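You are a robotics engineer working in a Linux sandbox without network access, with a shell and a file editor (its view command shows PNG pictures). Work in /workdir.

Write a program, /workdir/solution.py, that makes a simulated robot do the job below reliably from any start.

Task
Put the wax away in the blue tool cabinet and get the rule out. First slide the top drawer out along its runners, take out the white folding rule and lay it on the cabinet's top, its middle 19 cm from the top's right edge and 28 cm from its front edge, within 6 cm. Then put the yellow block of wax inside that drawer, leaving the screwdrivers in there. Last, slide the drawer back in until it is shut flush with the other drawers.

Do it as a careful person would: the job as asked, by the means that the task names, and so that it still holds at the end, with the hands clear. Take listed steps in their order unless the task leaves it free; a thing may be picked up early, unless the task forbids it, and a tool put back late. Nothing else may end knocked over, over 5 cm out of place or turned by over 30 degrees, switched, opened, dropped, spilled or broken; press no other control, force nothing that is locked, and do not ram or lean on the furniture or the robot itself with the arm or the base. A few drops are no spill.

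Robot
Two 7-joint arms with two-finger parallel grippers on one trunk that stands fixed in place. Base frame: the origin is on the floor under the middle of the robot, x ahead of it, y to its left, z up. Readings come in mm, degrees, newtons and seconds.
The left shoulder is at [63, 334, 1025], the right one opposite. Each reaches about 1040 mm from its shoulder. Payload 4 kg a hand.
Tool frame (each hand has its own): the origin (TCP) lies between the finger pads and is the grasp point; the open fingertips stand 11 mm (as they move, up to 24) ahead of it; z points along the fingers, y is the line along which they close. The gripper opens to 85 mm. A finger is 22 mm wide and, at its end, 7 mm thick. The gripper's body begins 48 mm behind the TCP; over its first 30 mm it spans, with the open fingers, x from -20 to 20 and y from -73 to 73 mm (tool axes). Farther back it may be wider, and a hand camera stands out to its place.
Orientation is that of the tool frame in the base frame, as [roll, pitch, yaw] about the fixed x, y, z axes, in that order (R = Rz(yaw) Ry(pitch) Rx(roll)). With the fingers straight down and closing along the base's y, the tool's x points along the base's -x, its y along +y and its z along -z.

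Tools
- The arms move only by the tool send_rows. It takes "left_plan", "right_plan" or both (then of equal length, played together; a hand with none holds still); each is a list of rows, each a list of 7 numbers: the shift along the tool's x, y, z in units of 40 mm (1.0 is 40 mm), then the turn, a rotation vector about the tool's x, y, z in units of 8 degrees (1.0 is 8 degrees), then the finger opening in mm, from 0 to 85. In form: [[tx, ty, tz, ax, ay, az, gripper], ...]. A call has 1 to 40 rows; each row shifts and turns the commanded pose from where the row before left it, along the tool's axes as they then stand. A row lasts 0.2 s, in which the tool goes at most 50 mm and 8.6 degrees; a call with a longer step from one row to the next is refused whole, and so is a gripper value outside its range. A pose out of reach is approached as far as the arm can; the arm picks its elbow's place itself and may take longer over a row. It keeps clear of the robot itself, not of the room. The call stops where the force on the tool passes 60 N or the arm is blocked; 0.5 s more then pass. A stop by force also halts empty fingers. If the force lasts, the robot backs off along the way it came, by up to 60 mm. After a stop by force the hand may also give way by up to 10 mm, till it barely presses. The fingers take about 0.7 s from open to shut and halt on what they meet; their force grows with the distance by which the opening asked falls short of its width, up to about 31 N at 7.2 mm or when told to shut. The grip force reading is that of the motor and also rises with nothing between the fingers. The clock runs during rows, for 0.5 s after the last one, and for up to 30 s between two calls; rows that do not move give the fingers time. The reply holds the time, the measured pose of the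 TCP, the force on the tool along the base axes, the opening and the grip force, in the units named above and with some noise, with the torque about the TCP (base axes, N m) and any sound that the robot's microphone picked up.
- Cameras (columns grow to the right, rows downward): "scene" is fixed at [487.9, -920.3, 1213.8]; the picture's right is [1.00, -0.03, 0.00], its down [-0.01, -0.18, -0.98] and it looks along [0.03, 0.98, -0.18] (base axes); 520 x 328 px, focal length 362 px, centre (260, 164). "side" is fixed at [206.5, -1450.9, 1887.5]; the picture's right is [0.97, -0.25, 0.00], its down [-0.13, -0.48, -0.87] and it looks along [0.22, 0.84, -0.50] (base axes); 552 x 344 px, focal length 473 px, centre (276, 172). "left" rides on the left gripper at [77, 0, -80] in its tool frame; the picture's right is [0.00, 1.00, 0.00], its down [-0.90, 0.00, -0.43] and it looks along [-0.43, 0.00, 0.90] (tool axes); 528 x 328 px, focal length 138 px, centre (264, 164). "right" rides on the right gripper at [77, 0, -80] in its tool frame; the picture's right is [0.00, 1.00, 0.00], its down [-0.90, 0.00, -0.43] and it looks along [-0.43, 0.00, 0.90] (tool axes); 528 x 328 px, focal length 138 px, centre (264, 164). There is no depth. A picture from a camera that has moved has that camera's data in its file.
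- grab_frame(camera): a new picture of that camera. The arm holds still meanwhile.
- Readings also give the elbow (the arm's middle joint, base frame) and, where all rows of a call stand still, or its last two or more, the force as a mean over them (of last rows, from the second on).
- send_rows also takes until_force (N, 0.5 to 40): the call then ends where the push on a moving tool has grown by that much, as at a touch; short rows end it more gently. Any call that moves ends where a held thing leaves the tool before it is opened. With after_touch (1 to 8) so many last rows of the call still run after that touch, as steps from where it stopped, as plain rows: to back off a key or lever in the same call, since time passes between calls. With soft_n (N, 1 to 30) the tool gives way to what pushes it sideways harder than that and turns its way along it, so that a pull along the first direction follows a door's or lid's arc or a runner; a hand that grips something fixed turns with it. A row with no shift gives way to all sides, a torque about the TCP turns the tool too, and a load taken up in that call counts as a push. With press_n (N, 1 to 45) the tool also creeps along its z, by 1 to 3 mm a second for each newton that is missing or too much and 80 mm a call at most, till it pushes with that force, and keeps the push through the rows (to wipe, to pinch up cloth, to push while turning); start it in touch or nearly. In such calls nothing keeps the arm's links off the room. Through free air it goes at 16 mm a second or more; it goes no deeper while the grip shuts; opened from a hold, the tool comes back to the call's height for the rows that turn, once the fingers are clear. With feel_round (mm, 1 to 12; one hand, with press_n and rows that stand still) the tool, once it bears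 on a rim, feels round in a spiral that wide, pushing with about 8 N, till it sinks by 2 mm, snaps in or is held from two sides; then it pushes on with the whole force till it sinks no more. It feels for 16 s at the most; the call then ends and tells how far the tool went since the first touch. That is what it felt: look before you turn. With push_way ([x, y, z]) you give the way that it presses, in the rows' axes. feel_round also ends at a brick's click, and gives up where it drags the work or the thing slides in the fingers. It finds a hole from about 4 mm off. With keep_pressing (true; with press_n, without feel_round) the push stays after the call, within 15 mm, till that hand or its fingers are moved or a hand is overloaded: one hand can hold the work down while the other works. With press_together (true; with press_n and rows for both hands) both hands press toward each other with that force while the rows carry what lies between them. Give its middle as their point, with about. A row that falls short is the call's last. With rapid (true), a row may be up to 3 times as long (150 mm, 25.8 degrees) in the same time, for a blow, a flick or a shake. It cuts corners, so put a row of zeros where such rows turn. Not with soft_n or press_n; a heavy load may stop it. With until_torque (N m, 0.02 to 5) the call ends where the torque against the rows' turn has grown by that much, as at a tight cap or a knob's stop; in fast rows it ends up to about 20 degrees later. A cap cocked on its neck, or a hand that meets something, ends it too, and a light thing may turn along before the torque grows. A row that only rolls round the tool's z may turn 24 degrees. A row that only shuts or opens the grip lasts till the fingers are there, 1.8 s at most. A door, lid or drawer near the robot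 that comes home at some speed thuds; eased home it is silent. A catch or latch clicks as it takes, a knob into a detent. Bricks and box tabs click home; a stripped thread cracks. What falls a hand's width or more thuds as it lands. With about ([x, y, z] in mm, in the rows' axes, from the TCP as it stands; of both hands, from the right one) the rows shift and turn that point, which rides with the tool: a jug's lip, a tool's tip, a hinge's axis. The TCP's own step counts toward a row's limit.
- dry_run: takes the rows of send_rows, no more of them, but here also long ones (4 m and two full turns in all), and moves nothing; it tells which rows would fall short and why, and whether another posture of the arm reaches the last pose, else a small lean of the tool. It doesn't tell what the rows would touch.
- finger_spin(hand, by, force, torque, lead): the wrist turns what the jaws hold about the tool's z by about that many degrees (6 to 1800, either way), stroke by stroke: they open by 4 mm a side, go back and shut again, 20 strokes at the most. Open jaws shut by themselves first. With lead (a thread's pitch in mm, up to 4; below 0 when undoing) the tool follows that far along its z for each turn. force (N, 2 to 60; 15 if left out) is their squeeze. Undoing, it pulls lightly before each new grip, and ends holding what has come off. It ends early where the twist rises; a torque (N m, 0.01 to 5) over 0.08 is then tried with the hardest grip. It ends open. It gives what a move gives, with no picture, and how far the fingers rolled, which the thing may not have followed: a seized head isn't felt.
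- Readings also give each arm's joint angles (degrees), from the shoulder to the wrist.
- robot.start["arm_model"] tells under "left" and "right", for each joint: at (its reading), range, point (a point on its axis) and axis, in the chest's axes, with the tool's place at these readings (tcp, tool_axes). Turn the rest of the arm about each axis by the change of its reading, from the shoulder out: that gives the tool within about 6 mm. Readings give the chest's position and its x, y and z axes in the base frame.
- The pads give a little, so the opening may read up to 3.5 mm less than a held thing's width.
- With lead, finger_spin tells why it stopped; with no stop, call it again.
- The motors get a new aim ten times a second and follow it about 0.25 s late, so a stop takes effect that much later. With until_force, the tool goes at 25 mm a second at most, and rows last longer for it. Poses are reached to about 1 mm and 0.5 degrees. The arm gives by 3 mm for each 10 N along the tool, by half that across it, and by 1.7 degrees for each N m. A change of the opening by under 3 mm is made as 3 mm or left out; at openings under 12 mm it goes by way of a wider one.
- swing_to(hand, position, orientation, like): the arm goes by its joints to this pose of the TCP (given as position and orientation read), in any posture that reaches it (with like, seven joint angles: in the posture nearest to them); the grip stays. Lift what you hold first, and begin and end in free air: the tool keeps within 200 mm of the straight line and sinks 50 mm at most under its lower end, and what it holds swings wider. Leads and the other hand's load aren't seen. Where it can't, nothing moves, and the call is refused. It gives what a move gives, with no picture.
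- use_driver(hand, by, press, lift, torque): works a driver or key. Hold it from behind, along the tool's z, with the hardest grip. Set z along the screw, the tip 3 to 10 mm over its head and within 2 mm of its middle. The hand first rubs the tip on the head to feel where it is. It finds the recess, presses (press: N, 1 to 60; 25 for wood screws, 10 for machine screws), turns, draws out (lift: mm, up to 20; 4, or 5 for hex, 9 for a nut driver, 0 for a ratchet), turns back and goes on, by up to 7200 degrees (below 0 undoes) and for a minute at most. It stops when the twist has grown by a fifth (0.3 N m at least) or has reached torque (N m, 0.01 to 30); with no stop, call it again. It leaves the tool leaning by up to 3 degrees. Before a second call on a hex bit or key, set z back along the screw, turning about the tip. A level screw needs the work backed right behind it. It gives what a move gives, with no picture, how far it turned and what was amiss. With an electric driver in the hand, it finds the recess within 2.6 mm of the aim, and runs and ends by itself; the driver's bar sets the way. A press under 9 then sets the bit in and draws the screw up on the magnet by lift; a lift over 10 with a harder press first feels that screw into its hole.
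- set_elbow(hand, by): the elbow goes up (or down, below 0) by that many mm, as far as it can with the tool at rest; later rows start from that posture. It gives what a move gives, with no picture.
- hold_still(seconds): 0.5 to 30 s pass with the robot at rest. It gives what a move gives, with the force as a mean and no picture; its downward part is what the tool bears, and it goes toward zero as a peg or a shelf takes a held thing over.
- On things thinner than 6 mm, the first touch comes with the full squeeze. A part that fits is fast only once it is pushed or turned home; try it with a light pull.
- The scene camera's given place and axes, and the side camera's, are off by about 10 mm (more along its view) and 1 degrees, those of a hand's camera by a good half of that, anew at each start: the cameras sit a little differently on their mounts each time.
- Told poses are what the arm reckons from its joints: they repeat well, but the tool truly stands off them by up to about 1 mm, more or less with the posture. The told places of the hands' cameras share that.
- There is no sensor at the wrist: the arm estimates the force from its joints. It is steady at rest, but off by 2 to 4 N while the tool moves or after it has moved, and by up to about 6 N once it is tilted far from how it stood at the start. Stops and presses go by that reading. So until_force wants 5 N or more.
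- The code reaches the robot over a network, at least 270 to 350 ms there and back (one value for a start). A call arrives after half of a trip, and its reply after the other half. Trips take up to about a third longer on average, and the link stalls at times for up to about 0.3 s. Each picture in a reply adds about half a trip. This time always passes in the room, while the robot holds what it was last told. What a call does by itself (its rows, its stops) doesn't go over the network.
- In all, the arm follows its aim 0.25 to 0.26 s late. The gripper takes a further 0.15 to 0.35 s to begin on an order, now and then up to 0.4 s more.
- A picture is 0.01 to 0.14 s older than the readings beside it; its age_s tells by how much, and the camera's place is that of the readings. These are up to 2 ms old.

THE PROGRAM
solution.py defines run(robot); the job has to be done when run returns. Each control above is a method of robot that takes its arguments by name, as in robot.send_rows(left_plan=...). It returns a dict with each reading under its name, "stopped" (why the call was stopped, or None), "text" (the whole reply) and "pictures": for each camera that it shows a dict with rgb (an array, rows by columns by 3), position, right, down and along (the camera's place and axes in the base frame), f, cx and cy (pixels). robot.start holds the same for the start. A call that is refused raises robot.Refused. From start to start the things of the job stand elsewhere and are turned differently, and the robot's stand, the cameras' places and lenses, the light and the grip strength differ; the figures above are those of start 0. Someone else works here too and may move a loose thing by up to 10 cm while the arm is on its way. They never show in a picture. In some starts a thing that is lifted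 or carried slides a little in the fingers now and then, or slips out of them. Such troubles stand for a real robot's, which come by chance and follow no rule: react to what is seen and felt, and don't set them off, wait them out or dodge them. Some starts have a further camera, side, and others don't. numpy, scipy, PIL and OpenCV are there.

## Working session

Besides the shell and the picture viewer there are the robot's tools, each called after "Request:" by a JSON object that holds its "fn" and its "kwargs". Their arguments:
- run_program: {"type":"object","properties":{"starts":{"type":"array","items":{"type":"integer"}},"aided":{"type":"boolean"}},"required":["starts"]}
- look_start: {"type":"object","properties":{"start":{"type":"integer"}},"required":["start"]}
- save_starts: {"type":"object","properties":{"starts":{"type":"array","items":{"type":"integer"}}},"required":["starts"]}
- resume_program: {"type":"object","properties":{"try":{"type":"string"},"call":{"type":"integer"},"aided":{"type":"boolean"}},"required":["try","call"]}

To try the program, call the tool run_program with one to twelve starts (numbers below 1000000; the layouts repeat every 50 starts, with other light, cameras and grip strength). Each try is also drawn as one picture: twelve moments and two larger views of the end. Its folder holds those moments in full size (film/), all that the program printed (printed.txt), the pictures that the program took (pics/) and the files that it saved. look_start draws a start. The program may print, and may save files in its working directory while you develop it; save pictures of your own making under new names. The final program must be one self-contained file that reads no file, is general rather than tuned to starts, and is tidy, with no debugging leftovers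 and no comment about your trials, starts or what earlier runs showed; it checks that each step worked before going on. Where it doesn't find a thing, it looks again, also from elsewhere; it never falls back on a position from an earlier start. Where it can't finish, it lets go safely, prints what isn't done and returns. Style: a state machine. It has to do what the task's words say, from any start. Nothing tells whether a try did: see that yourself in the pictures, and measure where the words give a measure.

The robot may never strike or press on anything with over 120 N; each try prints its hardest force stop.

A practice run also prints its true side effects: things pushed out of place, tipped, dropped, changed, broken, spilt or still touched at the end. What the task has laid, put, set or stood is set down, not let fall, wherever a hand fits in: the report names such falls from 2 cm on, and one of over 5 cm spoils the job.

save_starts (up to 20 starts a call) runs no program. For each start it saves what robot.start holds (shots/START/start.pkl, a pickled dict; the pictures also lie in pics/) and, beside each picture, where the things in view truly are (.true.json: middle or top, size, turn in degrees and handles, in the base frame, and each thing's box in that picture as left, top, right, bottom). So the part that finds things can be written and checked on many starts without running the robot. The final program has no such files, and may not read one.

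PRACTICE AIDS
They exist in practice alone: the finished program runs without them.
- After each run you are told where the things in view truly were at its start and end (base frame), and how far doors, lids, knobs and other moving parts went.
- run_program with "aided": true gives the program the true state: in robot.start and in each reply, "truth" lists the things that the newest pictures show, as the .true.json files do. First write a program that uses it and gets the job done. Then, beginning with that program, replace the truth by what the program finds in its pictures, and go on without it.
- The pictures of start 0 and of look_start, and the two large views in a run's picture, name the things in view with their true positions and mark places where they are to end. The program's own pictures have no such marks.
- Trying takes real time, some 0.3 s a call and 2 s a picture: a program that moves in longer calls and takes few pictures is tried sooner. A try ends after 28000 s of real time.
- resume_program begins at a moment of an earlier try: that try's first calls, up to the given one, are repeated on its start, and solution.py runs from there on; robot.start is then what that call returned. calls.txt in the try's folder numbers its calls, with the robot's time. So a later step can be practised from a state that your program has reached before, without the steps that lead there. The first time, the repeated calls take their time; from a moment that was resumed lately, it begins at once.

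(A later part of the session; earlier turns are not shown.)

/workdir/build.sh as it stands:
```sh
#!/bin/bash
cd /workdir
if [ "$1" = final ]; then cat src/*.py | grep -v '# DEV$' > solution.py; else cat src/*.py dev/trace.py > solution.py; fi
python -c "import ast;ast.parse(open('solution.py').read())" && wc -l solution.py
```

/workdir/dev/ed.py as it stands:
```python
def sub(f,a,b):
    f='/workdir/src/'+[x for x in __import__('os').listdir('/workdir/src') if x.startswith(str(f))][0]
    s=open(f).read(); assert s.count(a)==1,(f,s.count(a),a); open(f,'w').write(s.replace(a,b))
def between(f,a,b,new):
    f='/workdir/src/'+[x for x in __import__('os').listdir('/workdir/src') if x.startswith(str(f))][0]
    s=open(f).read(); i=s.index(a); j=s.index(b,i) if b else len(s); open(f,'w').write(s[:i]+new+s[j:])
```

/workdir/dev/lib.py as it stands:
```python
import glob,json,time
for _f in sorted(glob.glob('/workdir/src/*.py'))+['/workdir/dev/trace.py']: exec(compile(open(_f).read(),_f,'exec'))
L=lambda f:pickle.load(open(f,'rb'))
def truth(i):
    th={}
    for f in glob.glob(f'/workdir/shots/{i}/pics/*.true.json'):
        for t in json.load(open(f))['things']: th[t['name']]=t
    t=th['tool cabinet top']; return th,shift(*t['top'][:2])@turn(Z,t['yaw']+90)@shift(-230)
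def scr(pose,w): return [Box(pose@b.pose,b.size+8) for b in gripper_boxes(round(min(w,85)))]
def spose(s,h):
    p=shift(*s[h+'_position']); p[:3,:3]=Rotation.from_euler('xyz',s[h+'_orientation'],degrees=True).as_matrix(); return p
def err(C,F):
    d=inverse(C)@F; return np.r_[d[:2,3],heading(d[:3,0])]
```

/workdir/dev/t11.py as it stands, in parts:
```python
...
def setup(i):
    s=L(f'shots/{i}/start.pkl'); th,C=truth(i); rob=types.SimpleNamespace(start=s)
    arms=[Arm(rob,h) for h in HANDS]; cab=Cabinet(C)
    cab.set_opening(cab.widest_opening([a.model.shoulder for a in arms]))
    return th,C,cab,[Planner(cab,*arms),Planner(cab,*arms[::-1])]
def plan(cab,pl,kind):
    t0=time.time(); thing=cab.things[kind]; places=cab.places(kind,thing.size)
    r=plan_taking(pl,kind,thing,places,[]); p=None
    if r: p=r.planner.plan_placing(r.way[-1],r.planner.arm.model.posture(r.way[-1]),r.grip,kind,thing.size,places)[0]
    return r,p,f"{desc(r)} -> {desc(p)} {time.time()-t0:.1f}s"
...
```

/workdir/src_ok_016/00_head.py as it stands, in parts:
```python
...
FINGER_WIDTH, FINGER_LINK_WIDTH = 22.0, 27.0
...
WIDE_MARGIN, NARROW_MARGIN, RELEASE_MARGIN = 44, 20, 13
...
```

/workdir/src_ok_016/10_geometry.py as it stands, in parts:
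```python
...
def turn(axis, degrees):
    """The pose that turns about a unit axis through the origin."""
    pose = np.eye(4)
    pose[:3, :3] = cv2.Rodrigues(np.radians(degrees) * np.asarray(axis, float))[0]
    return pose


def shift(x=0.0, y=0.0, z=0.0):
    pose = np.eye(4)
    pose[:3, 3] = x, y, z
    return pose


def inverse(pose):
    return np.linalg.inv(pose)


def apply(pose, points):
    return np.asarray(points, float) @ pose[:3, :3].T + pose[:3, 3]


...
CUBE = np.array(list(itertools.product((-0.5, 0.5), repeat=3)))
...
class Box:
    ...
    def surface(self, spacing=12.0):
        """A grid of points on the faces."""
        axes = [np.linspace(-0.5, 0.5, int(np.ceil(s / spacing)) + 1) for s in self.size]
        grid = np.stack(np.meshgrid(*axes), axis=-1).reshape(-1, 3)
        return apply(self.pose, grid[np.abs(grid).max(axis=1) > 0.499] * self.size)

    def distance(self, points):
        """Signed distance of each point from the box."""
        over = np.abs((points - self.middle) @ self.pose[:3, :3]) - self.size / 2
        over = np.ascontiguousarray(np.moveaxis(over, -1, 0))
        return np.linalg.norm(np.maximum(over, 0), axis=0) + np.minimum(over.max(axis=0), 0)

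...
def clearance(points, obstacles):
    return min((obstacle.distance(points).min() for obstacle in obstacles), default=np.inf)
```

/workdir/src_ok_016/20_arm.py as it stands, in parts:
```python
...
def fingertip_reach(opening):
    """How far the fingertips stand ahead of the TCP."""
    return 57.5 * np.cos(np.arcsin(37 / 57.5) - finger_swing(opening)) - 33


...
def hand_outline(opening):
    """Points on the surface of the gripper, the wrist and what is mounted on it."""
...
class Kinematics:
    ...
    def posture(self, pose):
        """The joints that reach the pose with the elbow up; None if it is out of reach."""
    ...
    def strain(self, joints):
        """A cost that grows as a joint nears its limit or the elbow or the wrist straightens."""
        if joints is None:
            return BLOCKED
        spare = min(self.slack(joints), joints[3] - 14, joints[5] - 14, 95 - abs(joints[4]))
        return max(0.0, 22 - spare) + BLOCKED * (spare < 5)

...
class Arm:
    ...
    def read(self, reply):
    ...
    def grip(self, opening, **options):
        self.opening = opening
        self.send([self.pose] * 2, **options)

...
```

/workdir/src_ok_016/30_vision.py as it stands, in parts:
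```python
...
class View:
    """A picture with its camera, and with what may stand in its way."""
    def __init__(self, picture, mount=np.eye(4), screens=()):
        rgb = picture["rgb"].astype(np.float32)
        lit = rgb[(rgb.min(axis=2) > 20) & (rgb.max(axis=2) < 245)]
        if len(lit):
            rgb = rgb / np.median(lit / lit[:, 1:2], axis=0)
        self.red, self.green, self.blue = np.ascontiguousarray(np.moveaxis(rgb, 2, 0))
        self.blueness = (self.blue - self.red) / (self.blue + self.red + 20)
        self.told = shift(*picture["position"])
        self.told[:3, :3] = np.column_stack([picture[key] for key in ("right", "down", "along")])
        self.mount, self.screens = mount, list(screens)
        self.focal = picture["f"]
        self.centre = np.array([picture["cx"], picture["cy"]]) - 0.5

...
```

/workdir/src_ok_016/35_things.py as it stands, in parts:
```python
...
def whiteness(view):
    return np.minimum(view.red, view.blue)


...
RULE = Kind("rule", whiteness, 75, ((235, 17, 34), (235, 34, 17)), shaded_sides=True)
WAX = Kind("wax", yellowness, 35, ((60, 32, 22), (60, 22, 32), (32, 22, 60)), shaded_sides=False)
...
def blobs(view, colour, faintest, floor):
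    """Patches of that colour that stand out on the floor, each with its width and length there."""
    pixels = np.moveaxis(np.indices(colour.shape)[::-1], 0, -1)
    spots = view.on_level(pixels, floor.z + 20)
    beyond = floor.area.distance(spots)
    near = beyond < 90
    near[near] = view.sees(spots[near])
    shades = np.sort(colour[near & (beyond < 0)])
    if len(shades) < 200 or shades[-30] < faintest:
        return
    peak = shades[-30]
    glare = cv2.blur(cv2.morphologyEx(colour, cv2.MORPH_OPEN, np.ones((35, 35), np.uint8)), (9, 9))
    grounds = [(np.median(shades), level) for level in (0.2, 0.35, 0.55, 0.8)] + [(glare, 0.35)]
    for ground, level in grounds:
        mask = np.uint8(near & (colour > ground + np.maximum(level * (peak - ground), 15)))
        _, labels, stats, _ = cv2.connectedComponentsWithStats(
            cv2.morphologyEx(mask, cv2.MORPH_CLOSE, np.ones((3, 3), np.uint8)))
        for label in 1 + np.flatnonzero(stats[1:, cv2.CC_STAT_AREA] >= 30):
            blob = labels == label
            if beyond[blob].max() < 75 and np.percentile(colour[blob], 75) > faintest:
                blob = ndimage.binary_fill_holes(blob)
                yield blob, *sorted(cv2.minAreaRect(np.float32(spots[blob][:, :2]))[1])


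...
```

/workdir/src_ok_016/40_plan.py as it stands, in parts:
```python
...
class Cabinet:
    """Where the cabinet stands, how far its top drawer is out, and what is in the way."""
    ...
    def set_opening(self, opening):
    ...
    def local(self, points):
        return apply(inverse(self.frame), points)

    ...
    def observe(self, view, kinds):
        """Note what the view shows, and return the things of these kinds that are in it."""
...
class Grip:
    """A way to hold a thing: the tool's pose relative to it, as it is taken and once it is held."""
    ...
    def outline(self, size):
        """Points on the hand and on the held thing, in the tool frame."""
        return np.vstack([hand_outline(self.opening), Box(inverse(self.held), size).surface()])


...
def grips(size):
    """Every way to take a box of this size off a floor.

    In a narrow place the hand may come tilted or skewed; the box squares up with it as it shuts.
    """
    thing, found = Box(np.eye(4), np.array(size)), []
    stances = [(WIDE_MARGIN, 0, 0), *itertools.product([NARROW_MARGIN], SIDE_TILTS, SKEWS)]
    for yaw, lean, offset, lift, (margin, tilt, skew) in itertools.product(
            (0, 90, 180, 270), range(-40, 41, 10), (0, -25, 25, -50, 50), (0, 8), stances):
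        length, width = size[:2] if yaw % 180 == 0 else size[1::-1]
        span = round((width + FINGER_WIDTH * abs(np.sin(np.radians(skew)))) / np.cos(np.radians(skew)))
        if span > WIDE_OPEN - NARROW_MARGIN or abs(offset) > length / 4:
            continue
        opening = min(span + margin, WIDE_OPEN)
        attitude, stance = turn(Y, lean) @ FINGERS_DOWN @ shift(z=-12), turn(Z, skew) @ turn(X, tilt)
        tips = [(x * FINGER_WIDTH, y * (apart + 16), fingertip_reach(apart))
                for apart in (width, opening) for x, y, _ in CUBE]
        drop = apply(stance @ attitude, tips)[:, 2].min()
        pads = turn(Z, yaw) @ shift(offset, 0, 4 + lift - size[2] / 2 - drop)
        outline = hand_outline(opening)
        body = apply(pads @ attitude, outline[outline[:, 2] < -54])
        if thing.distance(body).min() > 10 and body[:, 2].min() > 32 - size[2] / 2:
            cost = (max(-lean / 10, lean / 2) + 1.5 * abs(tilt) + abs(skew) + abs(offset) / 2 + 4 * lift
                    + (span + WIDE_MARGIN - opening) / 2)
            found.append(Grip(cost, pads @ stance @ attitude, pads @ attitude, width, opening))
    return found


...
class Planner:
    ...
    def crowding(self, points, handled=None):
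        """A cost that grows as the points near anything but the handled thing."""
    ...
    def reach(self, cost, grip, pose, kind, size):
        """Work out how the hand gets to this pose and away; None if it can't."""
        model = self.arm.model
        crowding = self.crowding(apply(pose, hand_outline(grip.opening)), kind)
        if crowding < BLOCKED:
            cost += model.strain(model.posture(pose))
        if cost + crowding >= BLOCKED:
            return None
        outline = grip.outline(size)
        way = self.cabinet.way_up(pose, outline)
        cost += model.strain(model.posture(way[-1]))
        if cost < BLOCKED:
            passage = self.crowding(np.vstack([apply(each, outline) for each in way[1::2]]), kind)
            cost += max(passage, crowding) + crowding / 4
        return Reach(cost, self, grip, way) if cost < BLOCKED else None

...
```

View /workdir/view/y.png

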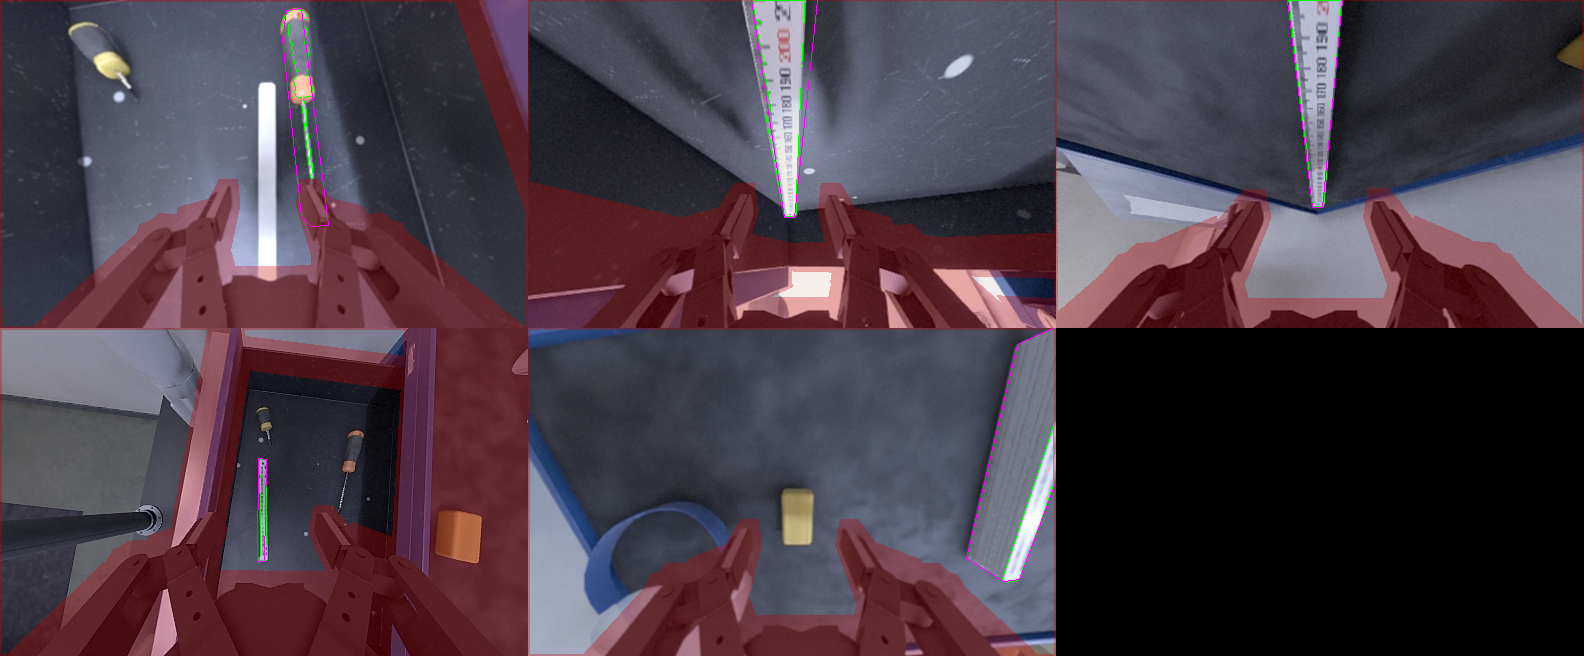

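View /workdir/view/z.png

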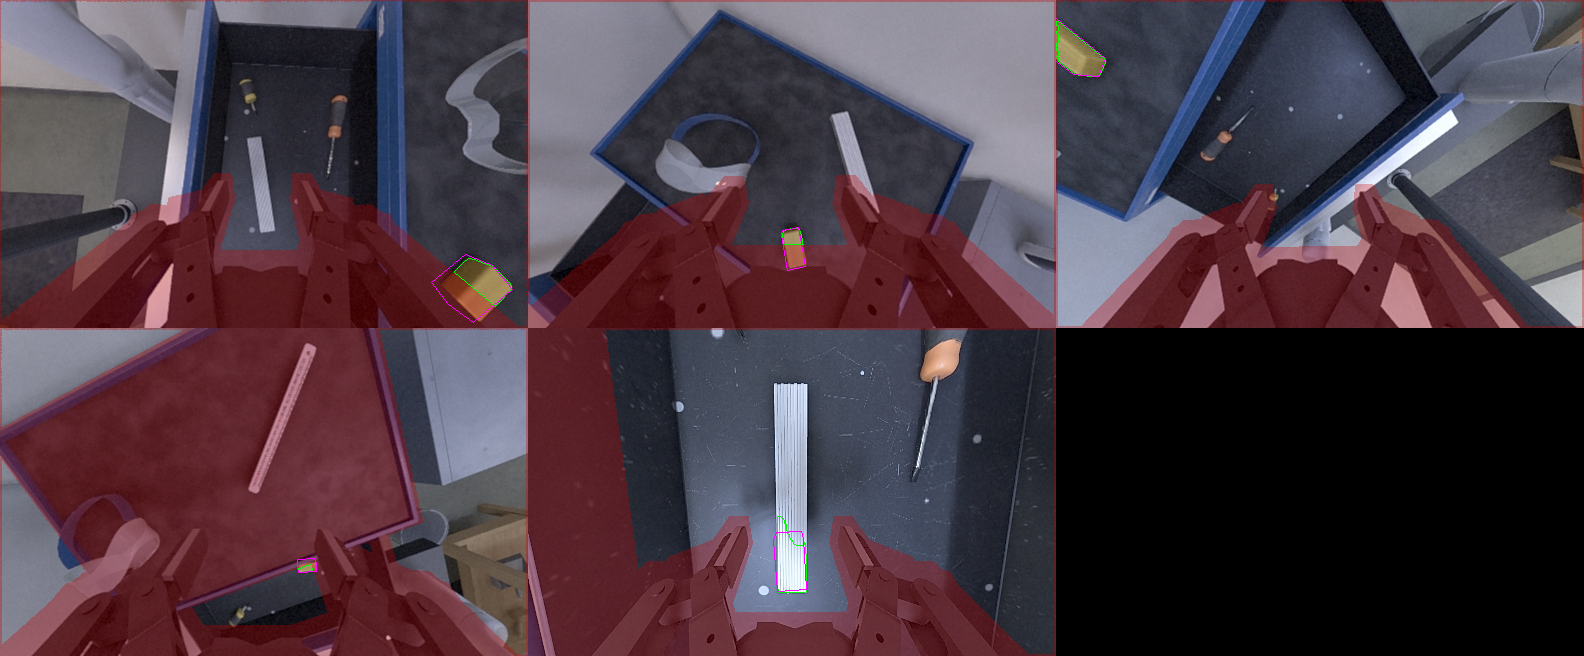

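```bash
cd /workdir && python - <<'E'
exec(open('dev/lib.py').read())
r=L(glob.glob('runs/016_start29/shot_13*')[0]); pic=list(r['pictures'].values())[0]; v=View(pic); c=cv2.GaussianBlur(whiteness(v),(0,0),.6)
for y in range(90,270,18): print(y,c[y,236:300:4].astype(int))
E
```

```text
90 [ 70  72  71  68  67  69 196 198 198 198  75  53  48  41  77 104]
108 [ 73  71 106  70  79  73 197 198 198 198  68  41  44  42  42  47]
126 [ 73  86  76  71  74  68 196 198 197 198  71  35  35  31  34  38]
144 [ 74  75  73  71  66  61 196 197 198 197  71  29  26  26  29  38]
162 [ 76  75  73  70  62  56 174 171 172 172  73  25  29  27  28  35]
180 [ 83  77  73  74  66  56 159 160 160 163  69  32  42  44  46  60]
198 [101 102  96  86  75  62 170 170 169 171  80  42  54  54  59  54]
216 [126 130 125 115 104  97 181 179 177 175 106  70  66  69  71  70]
234 [140 143 136 135 128 122 197 198 197 197 134  82  81  83  83  83]
252 [156 158 155 156 146 143 198 197 198 198 150 106 105 104 103  95]
```

```bash
cd /workdir && python - <<'E'
exec(open('dev/ed.py').read())
between(35,'''    glare = cv2.blur''','''        mask = np.uint8(near''','''    glare = cv2.blur(cv2.morphologyEx(np.where(near, colour, peak), cv2.MORPH_OPEN, np.ones((35, 35))), (9, 9))
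    for ground, level in [*itertools.product([np.median(shades)], (0.2, 0.35, 0.55, 0.8)),
                          *itertools.product([glare], (0.35, 0.6))]:
''')
sub(35,'''    glare = cv2.blur(cv2.morphologyEx(np.where(near, colour, peak), cv2.MORPH_OPEN, np.ones((35, 35))), (9, 9))
''','''    glare = cv2.morphologyEx(np.where(near, colour, peak), cv2.MORPH_OPEN, np.ones((35, 35), np.uint8))
''')
sub(30,'''            rgb = rgb / np.median(lit / lit[:, 1:2], axis=0)
''','''            cast = np.median(lit / lit[:, 1:2], axis=0)
            rgb = np.minimum(rgb / cast, 250 / cast.max())  # What is overexposed stays white.
''')
between(40,'''        tips = [(x * FINGER_WIDTH''','''            found.append(Grip(''','''        shut_tips, open_tips = [
            apply(stance @ attitude, CUBE * (FINGER_WIDTH, apart + rim, 0) + fingertip_reach(apart) * Z)[:, 2]
            for apart, rim in ((width, 0), (opening, 16))]
        height = 4 + lift - min(shut_tips.min(), open_tips.min())
        depth = size[2] - height - max(shut_tips[side * CUBE[:, 1] > 0].min() for side in (-1, 1))
        pads = turn(Z, yaw) @ shift(offset, 0, height - size[2] / 2)
        outline = hand_outline(opening)
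        body = apply(pads @ attitude, outline[outline[:, 2] < -54])
        if depth > 8 and thing.distance(body).min() > 10 and body[:, 2].min() > 32 - size[2] / 2:
            cost = (max(-lean / 10, lean / 2) + 1.5 * abs(tilt) + abs(skew) + abs(offset) / 2 + 4 * lift
                    + (span + WIDE_MARGIN - opening) / 2)
''')
sub(40,'''        return np.vstack([hand_outline(self.opening), Box(inverse(self.held), size).surface()])
''','''        return np.vstack([hand_outline(self.opening), Box(inverse(self.held), size).surface()])
''')
sub(40,'''            passage = self.crowding(np.vstack([apply(each, outline) for each in way[1::2]]), kind)
''','''            # The thing itself may begin or end its way right beside a wall or the rim.
            slim = grip.outline(size - 12)
            passage = self.crowding(np.vstack([apply(way[1], hand_outline(grip.opening))]
                                              + [apply(each, slim) for each in way[3::2]]), kind)
''')
E
./build.sh; python dev/dbg.py rule runs/016_start29/shot_13* runs/016_start26/shot_{13,14}* runs/016_start20/shot_09* runs/016_start18/shot_20* | cut -c1-110; python dev/dbg.py wax runs/016_start19/shot_{11,21}* runs/016_start24/shot_13* runs/016_start26/shot_19* runs/015_start17/shot_16* | cut -c1-110
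cat > dev/t17.py <<'E'
# t17.py run:n:kind : replay first n shots, then plan
__name__='x'; exec(open('dev/t11.py').read())
for a in sys.argv[1:]:
    run,n,k=a.split(':'); R=[L(f) for f in sorted(glob.glob(f'runs/{run}/shot_*.pkl'))]; k={'r':RULE,'w':WAX}[k]
    fr=R[-1]['frame']; mounts={list(r['pictures'])[0]:r['mount'] for r in R}; cab=Cabinet(fr)
    pl=setup(0)[3]
    for p in pl: p.cabinet=cab
    for r in R[:int(n)]:
        h,pic=list(r['pictures'].items())[0]
        if r.get('opening',0)!=cab.opening: cab.set_opening(r['opening'])
        cab.observe(View(pic,mounts[h],scr(r['pose'],max(r['width'],0))),[WAX,RULE] if 'frame' in r else [WAX])
    r,p,txt=plan(cab,pl,k); print(a,txt)
    for x in (r,p):
        if x:
            m=x.planner.arm.model; P=np.vstack([apply(q,x.grip.outline(cab.things[k].size)) for q in x.way])
            print('   w',x.grip.width,'at',cab.local(x.way[0][:3,3]),'strain',[round(m.strain(m.posture(q))) for q in (x.way[0],x.way[-1])],'solid',round(clearance(P,cab.parts)),'loose',round(min(999,clearance(P,[cab.mat,cab.tray]))),m.posture(x.way[-1]))
E
python dev/t17.py 016_start29:18:w 016_start29:22:w 016_start18:14:w 016_start28:12:w 015_start16:8:r 015_start10:12:w 016_start23:8:r
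```

```text
1532 solution.py
runs/016_start29/shot_13_left.pkl True [(0.99, [-81.0, 6.0, 816.0], (235, 17, 34), 34), (0.99, [-81.0, 6.0, 81
runs/016_start26/shot_13_left.pkl False [(0.67, [-216.0, -112.0, 816.0], (235, 17, 34), 34), (0.67, [-216.0, -
runs/016_start26/shot_14_left.pkl False [(0.69, [278.0, -148.0, 977.0], (235, 17, 34), 2), (0.69, [278.0, -148
runs/016_start20/shot_09_right.pkl False [(0.76, [-212.0, -16.0, 816.0], (235, 17, 34), 34), (0.76, [-212.0, -
runs/016_start18/shot_20_left.pkl False [(0.29, [284.0, -148.0, 977.0], (235, 17, 34), 2), (0.18, [284.0, -148
runs/016_start19/shot_11_right.pkl False [(0.69, [86.0, -127.0, 971.0], (60, 32, 22), 22), (0.62, [86.0, -128.
runs/016_start19/shot_21_right.pkl False [(0.66, [84.0, -128.0, 971.0], (60, 32, 22), 22), (0.66, [82.0, -129.
runs/016_start24/shot_13_left.pkl False [(0.74, [141.0, 45.0, 971.0], (60, 32, 22), 22), (0.7, [142.0, 45.0, 9
runs/016_start26/shot_19_left.pkl False [(0.7, [-146.0, -99.0, 810.0], (60, 32, 22), 22), (0.65, [-145.0, -100
runs/015_start17/shot_16_left.pkl False [(-0.37, [-28.0, 116.0, 810.0], (60, 32, 22), 22), (-0.46, [-28.0, 116
016_start29:18:w l c30/g1 o76 r583 l(-9,5) roll-119 aside0 -> l c0/g1 o45 r437 l(-9,4) roll-116 aside0 1.3s
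   w 32 at [  47.1 -106.7  989.1] strain [0, 4] solid -1 loose 79 [ 30.9  44.8   0.   41.9  -8.5  98.7 122.3]
   w 32 at [-142.7  -99.5  828.1] strain [0, 0] solid 61 loose 162 [ 43.1  21.8   0.   81.5  -8.6  82.  123.4]
016_start29:22:w r c36/g1 o76 r539 l(6,-8) roll33 aside0 -> r c2/g1 o45 r433 l(9,-3) roll71 aside0 1.4s
   w 32 at [  34.7 -152.5  989.1] strain [0, 0] solid -4 loose 116 [27.3 26.3  0.  74.7 -6.3 71.  38.7]
   w 32 at [-143.7 -101.8  828.1] strain [0, 0] solid 71 loose 166 [ 41.9  16.1   0.   89.9 -10.3  72.3  81.3]
016_start18:14:w l c31/g31 o52 r661 l(12,-9) roll2 aside0 -> l c3/g31 o45 r401 l(10,-3) roll75 aside0 1.6s
   w 32 at [224.9  76.5 992.9] strain [0, 0] solid 15 loose 22 [15.1 45.9 -0.  39.2 13.4 86.9 -8.3]
   w 32 at [-145.3 -101.   832.2] strain [0, 0] solid 67 loose 161 [ 52.5  12.2   0.1  94.3  10.4  72.5 -85.6]
016_start28:12:w l c0/g0 o76 r537 l(-0,-0) roll20 aside0 -> l c0/g0 o45 r469 l(-0,-0) roll15 aside0 0.7s
   w 32 at [ 48.1 122.5 987.5] strain [0, 0] solid 4 loose 26 [ 11.4  32.2   0.   64.4  -0.   83.4 -19.8]
   w 32 at [-144.3 -100.   826.5] strain [0, 0] solid 51 loose 236 [ 44.6  22.6   0.   79.7  -0.   77.6 -14.6]
015_start16:8:r l c5/g3 o61 r546 l(-30,4) roll-98 aside8 -> l c74/g3 o30 r822 l(-1,-30) roll-3 aside0 2.0s
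   w 17 at [-164.1 -215.1  829.6] strain [0, 2] solid 10 loose 270 [ 39.3  42.    0.   53.6 -27.4  96.8 113.5]
   w 17 at [ 252.8 -147.   990.6] strain [4, 17] solid 18 loose 171 [26.7 58.8 -0.  19.4 -1.7 71.8  3.3]
015_start10:12:w l c29/g10 o85 r561 l(-8,5) roll-122 aside0 -> l c0/g10 o73 r438 l(-9,4) roll-116 aside0 1.4s
   w 60 at [ 52.9 -58.3 984.6] strain [0, 0] solid 11 loose 32 [ 26.5  41.2   0.   49.6  -8.   95.2 126.4]
   w 60 at [-141.9  -99.5  823.6] strain [0, 0] solid 61 loose 147 [ 43.1  22.1   0.   81.9  -8.6  81.3 123.5]
016_start23:8:r l c16/g16 o61 r567 l(-39,-6) roll-81 aside0 -> l c34/g16 o30 r864 l(-1,-40) roll-1 aside0 2.1s
   w 17 at [-160.2 -149.5  828.8] strain [0, 0] solid 24 loose 131 [ 29.2  39.1   0.   64.9 -39.2  86.3 107.4]
   w 17 at [ 229.7 -133.6  989.8] strain [0, 6] solid 18 loose 106 [28.1 56.7 -0.1 29.8 -1.3 53.5  2.1]
```

```bash
cd /workdir && wc -l src/*.py && cat build.sh
```

```text
   57 src/00_head.py
   97 src/10_geometry.py
  288 src/20_arm.py
  150 src/30_vision.py
  205 src/35_things.py
  320 src/40_plan.py
  376 src/50_job.py
 1493 total
#!/bin/bash
cd /workdir
if [ "$1" = final ]; then cat src/*.py | grep -v '# DEV$' > solution.py; else cat src/*.py dev/trace.py > solution.py; fi
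python -c "import ast;ast.parse(open('solution.py').read())" && wc -l solution.py
```

```bash
cd /workdir && cat src/00_head.py src/10_geometry.py src/20_arm.py
```

```text
"""Fetch the folding rule from the tool cabinet's top drawer and put the wax away in it.

Lengths are in mm, angles in degrees and forces in N. Poses are 4x4 matrices in the base frame.
The cabinet's own frame stands on the floor under the middle of its top's front edge: x leads
into the cabinet, y to the left of someone facing it, and z up.
"""
import functools
import itertools
from dataclasses import dataclass, replace
from enum import Enum, auto

import cv2
import numpy as np
from scipy import ndimage, optimize
from scipy.spatial import cKDTree
from scipy.spatial.transform import Rotation

HANDS = ("left", "right")
X, Y, Z = np.eye(3)

# The cabinet's top: a mat with a low rim round it.
TOP_WIDTH, TOP_DEPTH, TOP_UNDERSIDE_Z = 680.0, 460.0, 932.0
MAT_Z, RIM_Z, RIM_WIDTH = 960.0, 968.0, 12.0
RIM_SEEN_Z = (MAT_Z + RIM_Z) / 2

# The top drawer when it is shut: a pull rail, the front panel and the tray behind it.
RAIL_FRONT_X, PANEL_FRONT_X, PANEL_BACK_X, TRAY_FRONT_X, TRAY_BACK_X = -35.0, 2.0, 18.0, 26.0, 416.0
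RAIL_LENGTH, PANEL_WIDTH, TRAY_WIDTH = 578.0, 628.0, 588.0
RAIL_Z, RAIL_HEIGHT, PANEL_TOP_Z, TRAY_Z, TRAY_TOP_Z = 917.0, 24.0, 930.0, 799.0, 905.0
AJAR, DRAWN_OUT = 100.0, 315.0

# Where the rule belongs, in the cabinet's frame, and how far from there it may be left.
RULE_GOAL = np.array([280.0, 190.0 - TOP_WIDTH / 2])
GOAL_TOLERANCE = 45.0

# The robot.
WRIST_LENGTH = 310.0
ARM_RADIUS, ARM_FOOT_RADIUS = 52.0, 59.5
PARK_BEARING, PARK_DISTANCE, PARK_Z = 30.0, 310.0, 1150.0
FINGER_WIDTH, FINGER_LINK_WIDTH = 22.0, 27.0
WIDE_OPEN, RAIL_OPENING = 85, 55

# How much room the hand likes to have, how little it can do with, and the guarded last stretch.
AMPLE_ROOM, LEAST_ROOM = 18.0, 1.0
WAY_STEP, LAST_STEPS = 6.0, 6
LAST_STRETCH = WAY_STEP * LAST_STEPS
HOVER_Z, SURVEY_Z = 1008.0, 1170.0
CARRY_STEP = 26.0
SIDE_TILTS = (0, -12, 12, -21, 21, -28, 28)
SKEWS = (0, -18, 18, -30, 30)
WIDE_MARGIN, NARROW_MARGIN, RELEASE_MARGIN = 44, 20, 13
BLOCKED = 1000.0
SETBACKS_ALLOWED = 14


class Setback(Exception):
    """A step has not worked."""


# ---------------------------------------------------------------------------- geometry

def turn(axis, degrees):
    """The pose that turns about a unit axis through the origin."""
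    pose = np.eye(4)
    pose[:3, :3] = cv2.Rodrigues(np.radians(degrees) * np.asarray(axis, float))[0]
    return pose


def shift(x=0.0, y=0.0, z=0.0):
    pose = np.eye(4)
    pose[:3, 3] = x, y, z
    return pose


def inverse(pose):
    return np.linalg.inv(pose)


def apply(pose, points):
    return np.asarray(points, float) @ pose[:3, :3].T + pose[:3, 3]


def rotation_vector(matrix):
    return Rotation.from_matrix(matrix[:3, :3]).as_rotvec(degrees=True)


def heading(vector):
    return np.degrees(np.arctan2(vector[1], vector[0]))


def gap(a, b):
    """Distance and angle between two poses."""
    step = inverse(a) @ b
    return np.linalg.norm(step[:3, 3]), np.linalg.norm(rotation_vector(step))


def line(a, b, step=30.0):
    """Evenly spaced poses on the straight way from a to b, without a."""
    distance, angle = gap(a, b)
    count = max(1, int(np.ceil(max(distance / step, angle / min(step / 3, 8.0)))))
    spin = rotation_vector(inverse(a) @ b)
    return [shift(*(b[:3, 3] - a[:3, 3]) * k / count) @ a @ turn(spin, k / count)
            for k in range(1, count + 1)]


def through(start, waypoints, step=30.0):
    """Poses along straight lines from the start through the waypoints."""
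    return [pose for a, b in zip([start] + waypoints, waypoints) for pose in line(a, b, step)]


FINGERS_DOWN = turn(X, 180)
CUBE = np.array(list(itertools.product((-0.5, 0.5), repeat=3)))


@dataclass
class Box:
    pose: np.ndarray
    size: np.ndarray

    @classmethod
    def spanning(cls, xs, ys, zs, frame=np.eye(4)):
        spans = np.array([xs, ys, zs], float)
        return cls(frame @ shift(*spans.mean(axis=1)), np.ptp(spans, axis=1))

    @property
    def middle(self):
        return self.pose[:3, 3]

    def corners(self):
        return apply(self.pose, CUBE * self.size)

    def surface(self, spacing=12.0):
        """A grid of points on the faces."""
        axes = [np.linspace(-0.5, 0.5, int(np.ceil(s / spacing)) + 1) for s in self.size]
        grid = np.stack(np.meshgrid(*axes), axis=-1).reshape(-1, 3)
        return apply(self.pose, grid[np.abs(grid).max(axis=1) > 0.499] * self.size)

    def distance(self, points):
        """Signed distance of each point from the box."""
        over = np.abs((points - self.middle) @ self.pose[:3, :3]) - self.size / 2
        over = np.ascontiguousarray(np.moveaxis(over, -1, 0))
        return np.linalg.norm(np.maximum(over, 0), axis=0) + np.minimum(over.max(axis=0), 0)

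    def hides(self, eye, points):
        """Whether the box stands between the eye and each of the points."""
        start = (eye - self.middle) @ self.pose[:3, :3]
        rays = (points - eye) @ self.pose[:3, :3] + 1e-9
        near, far = (-self.size / 2 - start) / rays, (self.size / 2 - start) / rays
        enter, leave = np.minimum(near, far).max(axis=-1), np.maximum(near, far).min(axis=-1)
        return (enter < leave) & (enter < 1) & (leave > 0)


def clearance(points, obstacles):
    return min((obstacle.distance(points).min() for obstacle in obstacles), default=np.inf)


# ---------------------------------------------------------------------------- the arms

PALM = Box.spanning((-20, 20), (-38, 38), (-100, -55))
WRIST_FITTINGS = [Box.spanning((-58, -35), (-20, 20), (-125, -80)),
                  Box.spanning((60, 97), (-15, 15), (-120, -78)),
                  Box.spanning((35, 80), (-48, 48), (-170, -135))]


def finger_swing(opening):
    """How far a finger's links have swung in, in radians."""
    return np.arcsin(37 / 57.5) - np.arcsin((opening / 2 - 5.5) / 57.5)


def fingertip_reach(opening):
    """How far the fingertips stand ahead of the TCP."""
    return 57.5 * np.cos(np.arcsin(37 / 57.5) - finger_swing(opening)) - 33


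def finger_links(opening):
    """For each link of the fingers: its two ends in the tool's y and z, its thickness and width."""
    tip, half, swing = fingertip_reach(opening), opening / 2, finger_swing(opening)
    knuckle = (30.6 + 31.8 * np.cos(swing - 0.13), -83.5 + 31.8 * np.sin(swing - 0.13))
    links = [((half + 4, tip - 4), (half + 4, tip - 38), 8, FINGER_WIDTH),
             ((half + 8, tip - 43), (half + 25.5, tip - 51), 13, FINGER_LINK_WIDTH),
             ((half + 25, tip - 51), knuckle, 15, FINGER_LINK_WIDTH),
             (knuckle, (30.6, -83.5), 15, FINGER_LINK_WIDTH),
             ((13, -77), (half + 7.5, tip - 45), 12, 40)]
    return [(np.multiply(a, (side, 1)), np.multiply(b, (side, 1)), thickness, width)
            for side in (-1, 1) for a, b, thickness, width in links]


def gripper_boxes(opening):
    """The palm and the fingers' links, in the tool frame."""
    return [PALM] + [Box(shift(0, *(a + b) / 2) @ turn(X, heading(b - a)),
                         np.array([width, np.linalg.norm(b - a) + thickness, thickness]))
                     for a, b, thickness, width in finger_links(opening)]


@functools.lru_cache(maxsize=None)
def hand_outline(opening):
    """Points on the surface of the gripper, the wrist and what is mounted on it."""
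    fingers = [(x, y + np.sign(y) * thickness / 2 * np.sin(angle), z + thickness / 2 * np.cos(angle))
               for a, b, thickness, width in finger_links(opening) for y, z in np.linspace(a, b, 4)
               for x in (-width / 2, width / 2) for angle in np.linspace(0, np.pi, 7)]
    barrel = [(radius * np.cos(angle), radius * np.sin(angle), z)
              for angle in np.radians(np.arange(0, 360, 22.5))
              for z in np.arange(-350, -84, 12) for radius in [np.interp(z, (-300, -200), (56, 40))]]
    return np.vstack([fingers, barrel] + [box.surface(14) for box in [PALM] + WRIST_FITTINGS])


class Kinematics:
    """One arm's joints: foretells how it follows a path and lays out paths that suit it."""

    def __init__(self, start, hand):
        model = start["arm_model"][hand]
        chest = shift(*start["chest position"])
        chest[:3, :3] = np.transpose(start["chest axes"])
        self.side = 1 if hand == "left" else -1
        self.rest = np.array(model["at"])
        self.low, self.high = np.transpose(model["range"])
        self.points = apply(chest, model["point"])
        self.axes = np.array(model["axis"]) @ chest[:3, :3].T
        self.axes /= np.linalg.norm(self.axes, axis=1, keepdims=True)
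        self.tool = chest @ shift(*model["tcp"])
        self.tool[:3, :3] = Rotation.from_matrix(
            chest[:3, :3] @ np.transpose(model["tool_axes"])).as_matrix()
        self.shoulder = np.array([*self.points[0, :2], self.points[1, 2]])
        self.limbs = np.linalg.norm(np.diff(self.points[1::2], axis=0), axis=1)

    def forward(self, joints):
        """The tool's pose, and a point on and the direction of each joint's axis."""
        pose, points, axes = np.eye(4), [], []
        for point, axis, angle in zip(self.points, self.axes, joints - self.rest):
            points.append(apply(pose, point))
            axes.append(pose[:3, :3] @ axis)
            link = turn(axis, angle)
            link[:3, 3] = point - link[:3, :3] @ point
            pose = pose @ link
        return pose @ self.tool, np.array(points), np.array(axes)

    def step(self, joints, pose, rounds=8):
        """The joints after the least motion that reaches the pose; None if there is none."""
        for _ in range(rounds):
            tool, points, axes = self.forward(joints)
            error = np.r_[(pose[:3, 3] - tool[:3, 3]) / 300,
                          cv2.Rodrigues(pose[:3, :3] @ tool[:3, :3].T)[0].ravel()]
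            if np.abs(error).max() < 3e-3:
                return joints
            jacobian = np.vstack([np.cross(axes, tool[:3, 3] - points).T / 300, axes.T])
            move = jacobian.T @ np.linalg.solve(jacobian @ jacobian.T + 1e-3 * np.eye(6), error)
            move *= min(1.0, 0.4 / np.abs(move).max())
            joints = np.clip(joints + np.degrees(move), self.low, self.high)
        return None

    def follow(self, joints, path):
        """The joints at the end of a path; None if the arm would fall short on it."""
        for pose in path:
            if joints is not None:
                joints = self.step(joints, pose)
        return joints

    def within_span(self, pose):
        """Whether the upper arm and the forearm can bring the wrist to where the pose needs it."""
        span = np.linalg.norm(apply(pose, -WRIST_LENGTH * Z) - self.shoulder)
        return np.ptp(self.limbs) < span < self.limbs.sum()

    def posture(self, pose):
        """The joints that reach the pose with the elbow up; None if it is out of reach."""
        if not self.within_span(pose):
            return None
        wrist = apply(pose, -WRIST_LENGTH * Z) - self.shoulder
        span, (upper, fore) = np.linalg.norm(wrist), self.limbs
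        elbow = np.arccos((span ** 2 - upper ** 2 - fore ** 2) / (2 * upper * fore))
        lean = np.arccos(wrist[2] / span) - np.arcsin(fore * np.sin(elbow) / span)
        joints = np.array([heading(wrist) * np.sign(self.axes[0, 2]), np.degrees(lean), 0,
                           np.degrees(elbow), 0, 0, 0])
        tool, _, axes = self.forward(joints)
        basis = np.column_stack([np.cross(axes[5], axes[4]), axes[5], axes[4]])
        rest = basis.T @ pose[:3, :3] @ tool[:3, :3].T @ basis
        side = 1.0 if rest[0, 2] >= 0 else -1.0
        joints[4] = heading(side * rest[:2, 2])
        joints[5] = side * np.degrees(np.arccos(np.clip(rest[2, 2], -1, 1)))
        joints[6] = heading(side * rest[2, :2] * (-1, 1)) * np.sign(axes[6] @ axes[4])
        return self.step(joints, pose) if self.slack(joints) > -5 else None

    def slack(self, joints):
        """How far the joints are from their nearest limit."""
        if joints is None:
            return -np.inf
        return min((joints - self.low).min(), (self.high - joints).min())

    def strain(self, joints):
        """A cost that grows as a joint nears its limit or the elbow or the wrist straightens."""
        if joints is None:
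            return BLOCKED
        spare = min(self.slack(joints), joints[3] - 14, joints[5] - 14, 95 - abs(joints[4]))
        return max(0.0, 22 - spare) + BLOCKED * (spare < 5)

    def to_polar(self, pose):
        """Bearing, distance and height seen from the shoulder; the tool's lean and its roll."""
        offset = pose[:3, 3] - self.shoulder
        local = turn(Z, -heading(offset)) @ pose
        axis = np.cross(-Z, local[:3, 2])
        lean = axis / max(np.linalg.norm(axis), 1e-9) * np.degrees(
            np.arctan2(np.linalg.norm(axis), -local[2, 2]))
        roll = heading((turn(lean, -1) @ local)[:3, 0])
        return np.array([heading(offset), np.hypot(*offset[:2]), pose[2, 3], *lean[:2], roll])

    def from_polar(self, polar):
        bearing, distance, height, lean_x, lean_y, roll = polar
        return (shift(*self.shoulder[:2]) @ turn(Z, bearing) @ shift(distance, 0, height)
                @ turn((lean_x, lean_y, 0), 1) @ turn(Z, roll) @ FINGERS_DOWN)

    def arc(self, pose, joints, goal, step=40.0):
        """Poses on a way round the shoulder to the goal that doesn't wind up the wrist."""
        first, last = self.to_polar(pose), self.to_polar(goal)
        first[5] += 360 * round((-self.side * joints[6] - first[5]) / 360)
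        knots = [self.from_polar(polar) for polar in np.linspace(first, last, 9)]
        distance, angle = np.max([gap(a, b) for a, b in zip(knots, knots[1:])], axis=0)
        count = max(1, int(np.ceil(8 * max(distance, 5.5 * angle) / step)))
        return [self.from_polar(polar) for polar in np.linspace(first, last, count + 1)[1:]]

    def viewpoint(self, spot, roll):
        """A pose at or toward the spot, with the fingers as nearly down as the reach allows."""
        bearing, distance, height = self.to_polar(shift(*spot) @ FINGERS_DOWN)[:3]
        poses = [self.from_polar([bearing, np.clip(distance, 300, 760), height, 0, -lean, roll])
                 for lean in range(0, 55, 5)]
        return min(poses, key=lambda pose: max(self.strain(self.posture(pose)), 8))

    def parked_bulk(self):
        """The room that the arm takes up when it is parked."""
        frame = shift(*self.shoulder[:2]) @ turn(Z, self.side * PARK_BEARING)
        return [Box.spanning((-50, 50), (-55, 55), (700, 1520), frame),
                Box.spanning((-70, PARK_DISTANCE + 70), (-100, 100), (PARK_Z - 20, 1520), frame)]


class Arm:
    """Moves one arm and keeps its newest readings."""

    def __init__(self, robot, hand):
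        self.robot, self.hand = robot, hand
        self.model = Kinematics(robot.start, hand)
        self.read(robot.start)
        self.opening = WIDE_OPEN
        self.mount = np.eye(4)

    def read(self, reply):
        self.pose = shift(*reply[f"{self.hand}_position"])
        self.pose[:3, :3] = Rotation.from_euler(
            "xyz", reply[f"{self.hand}_orientation"], degrees=True).as_matrix()
        self.joints = np.array(reply[f"{self.hand}_joint angles"])
        self.force = np.array(reply[f"{self.hand}_ft_force"])
        self.width = reply[f"{self.hand}_width"]
        trace(self, reply)  # DEV
        return reply

    def send(self, path, **options):
        """Run through the poses; returns why the arm stopped early, or None."""
        rows, path = [], through(self.pose, path, 48.0)
        for before, after in zip([self.pose] + path, path):
            step = inverse(before) @ after
            rows.append(np.r_[step[:3, 3] / 40, rotation_vector(step) / 8, self.opening].tolist())
        for first in range(0, len(rows), 40):
            plan = {f"{self.hand}_plan": rows[first:first + 40]}
            reply = self.read(self.robot.send_rows(**plan, **options))
            if reply["stopped"]:
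                return reply["stopped"]
            if "out of reach" in reply["text"]:
                raise Setback(f"the {self.hand} arm fell short")
        return None

    def run(self, path, **options):
        """Run through the poses, which is to happen without a stop."""
        stopped = self.send(path, **options)
        if stopped:
            raise Setback(stopped)

    def move(self, pose, step=30.0, **options):
        self.run(line(self.pose, pose, step), **options)

    def ease(self, waypoints):
        """Go slowly through the waypoints, where the hand is to touch nothing."""
        self.run(through(self.pose, waypoints, 10), until_force=14)

    def settle(self, pose):
        """Make up for what a long move has missed."""
        distance, angle = gap(self.pose, pose)
        if distance > 1.5 or angle > 0.8:
            self.move(pose)

    def travel(self, pose):
        self.run(self.model.arc(self.pose, self.joints, pose))
        self.settle(pose)

    def swing(self, pose):
        """Go to a pose nearby by the joints, into the posture with the elbow up."""
        like = self.model.posture(pose)
        if like is None:
            raise Setback(f"the {self.hand} arm has no posture for its next pose")
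        angles = Rotation.from_matrix(pose[:3, :3]).as_euler("xyz", degrees=True)
        reply = self.read(self.robot.swing_to(hand=self.hand, position=pose[:3, 3].tolist(),
                                              orientation=angles.tolist(), like=like.tolist()))
        if reply["stopped"]:
            raise Setback(reply["stopped"])

    def raise_elbow(self):
        """Bring the elbow back up if it has wandered off to one side."""
        upright = self.model.posture(self.pose)
        if upright is not None:
            now, best = [self.model.forward(joints)[1][3] for joints in (self.joints, upright)]
            if np.linalg.norm(now - best) > 90:
                self.read(self.robot.set_elbow(hand=self.hand, by=best[2] - now[2] + 20))

    def flip_wrist(self, near):
        """Bend the wrist the other way, up in the air near that pose."""
        bearing, roll = self.model.to_polar(near)[[0, 5]]
        poses = [self.model.from_polar([bearing, distance, height, 0, lean, roll])
                 for distance, height, lean in ((545, 1120, -53), (570, 1100, -70))]
        before, after = poses if self.joints[5] > 0 else poses[::-1]
        self.travel(before)
        self.raise_elbow()
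        self.swing(after)

    def park(self):
        """Move out of the other arm's way, and untwist the shoulder there."""
        roll = 90 if self.model.side * self.joints[6] < 0 else -90
        pose = self.model.from_polar([self.model.side * PARK_BEARING, PARK_DISTANCE, PARK_Z, 0, 0, roll])
        if max(gap(self.pose, pose)) > 5:
            path = self.model.arc(self.pose, self.joints, pose)
            self.run([shift(z=min(25 * k, max(0, PARK_Z - p[2, 3]))) @ p for k, p in enumerate(path, 1)])
            if abs(self.joints[2]) > 45:
                self.swing(pose)

    def grip(self, opening, **options):
        self.opening = opening
        self.send([self.pose] * 2, **options)

    def view(self, screens):
        """A new picture from the hand's camera."""
        reply = self.robot.grab_frame(camera=self.hand)
        keep(reply, self.hand, pose=self.pose, width=self.width, mount=self.mount)  # DEV
        return View(reply["pictures"][self.hand], self.mount, self.fingers() + screens)

    def fingers(self):
        return [Box(self.pose @ box.pose, box.size + 8)
                for box in gripper_boxes(round(np.clip(self.width, 0, WIDE_OPEN)))]
```

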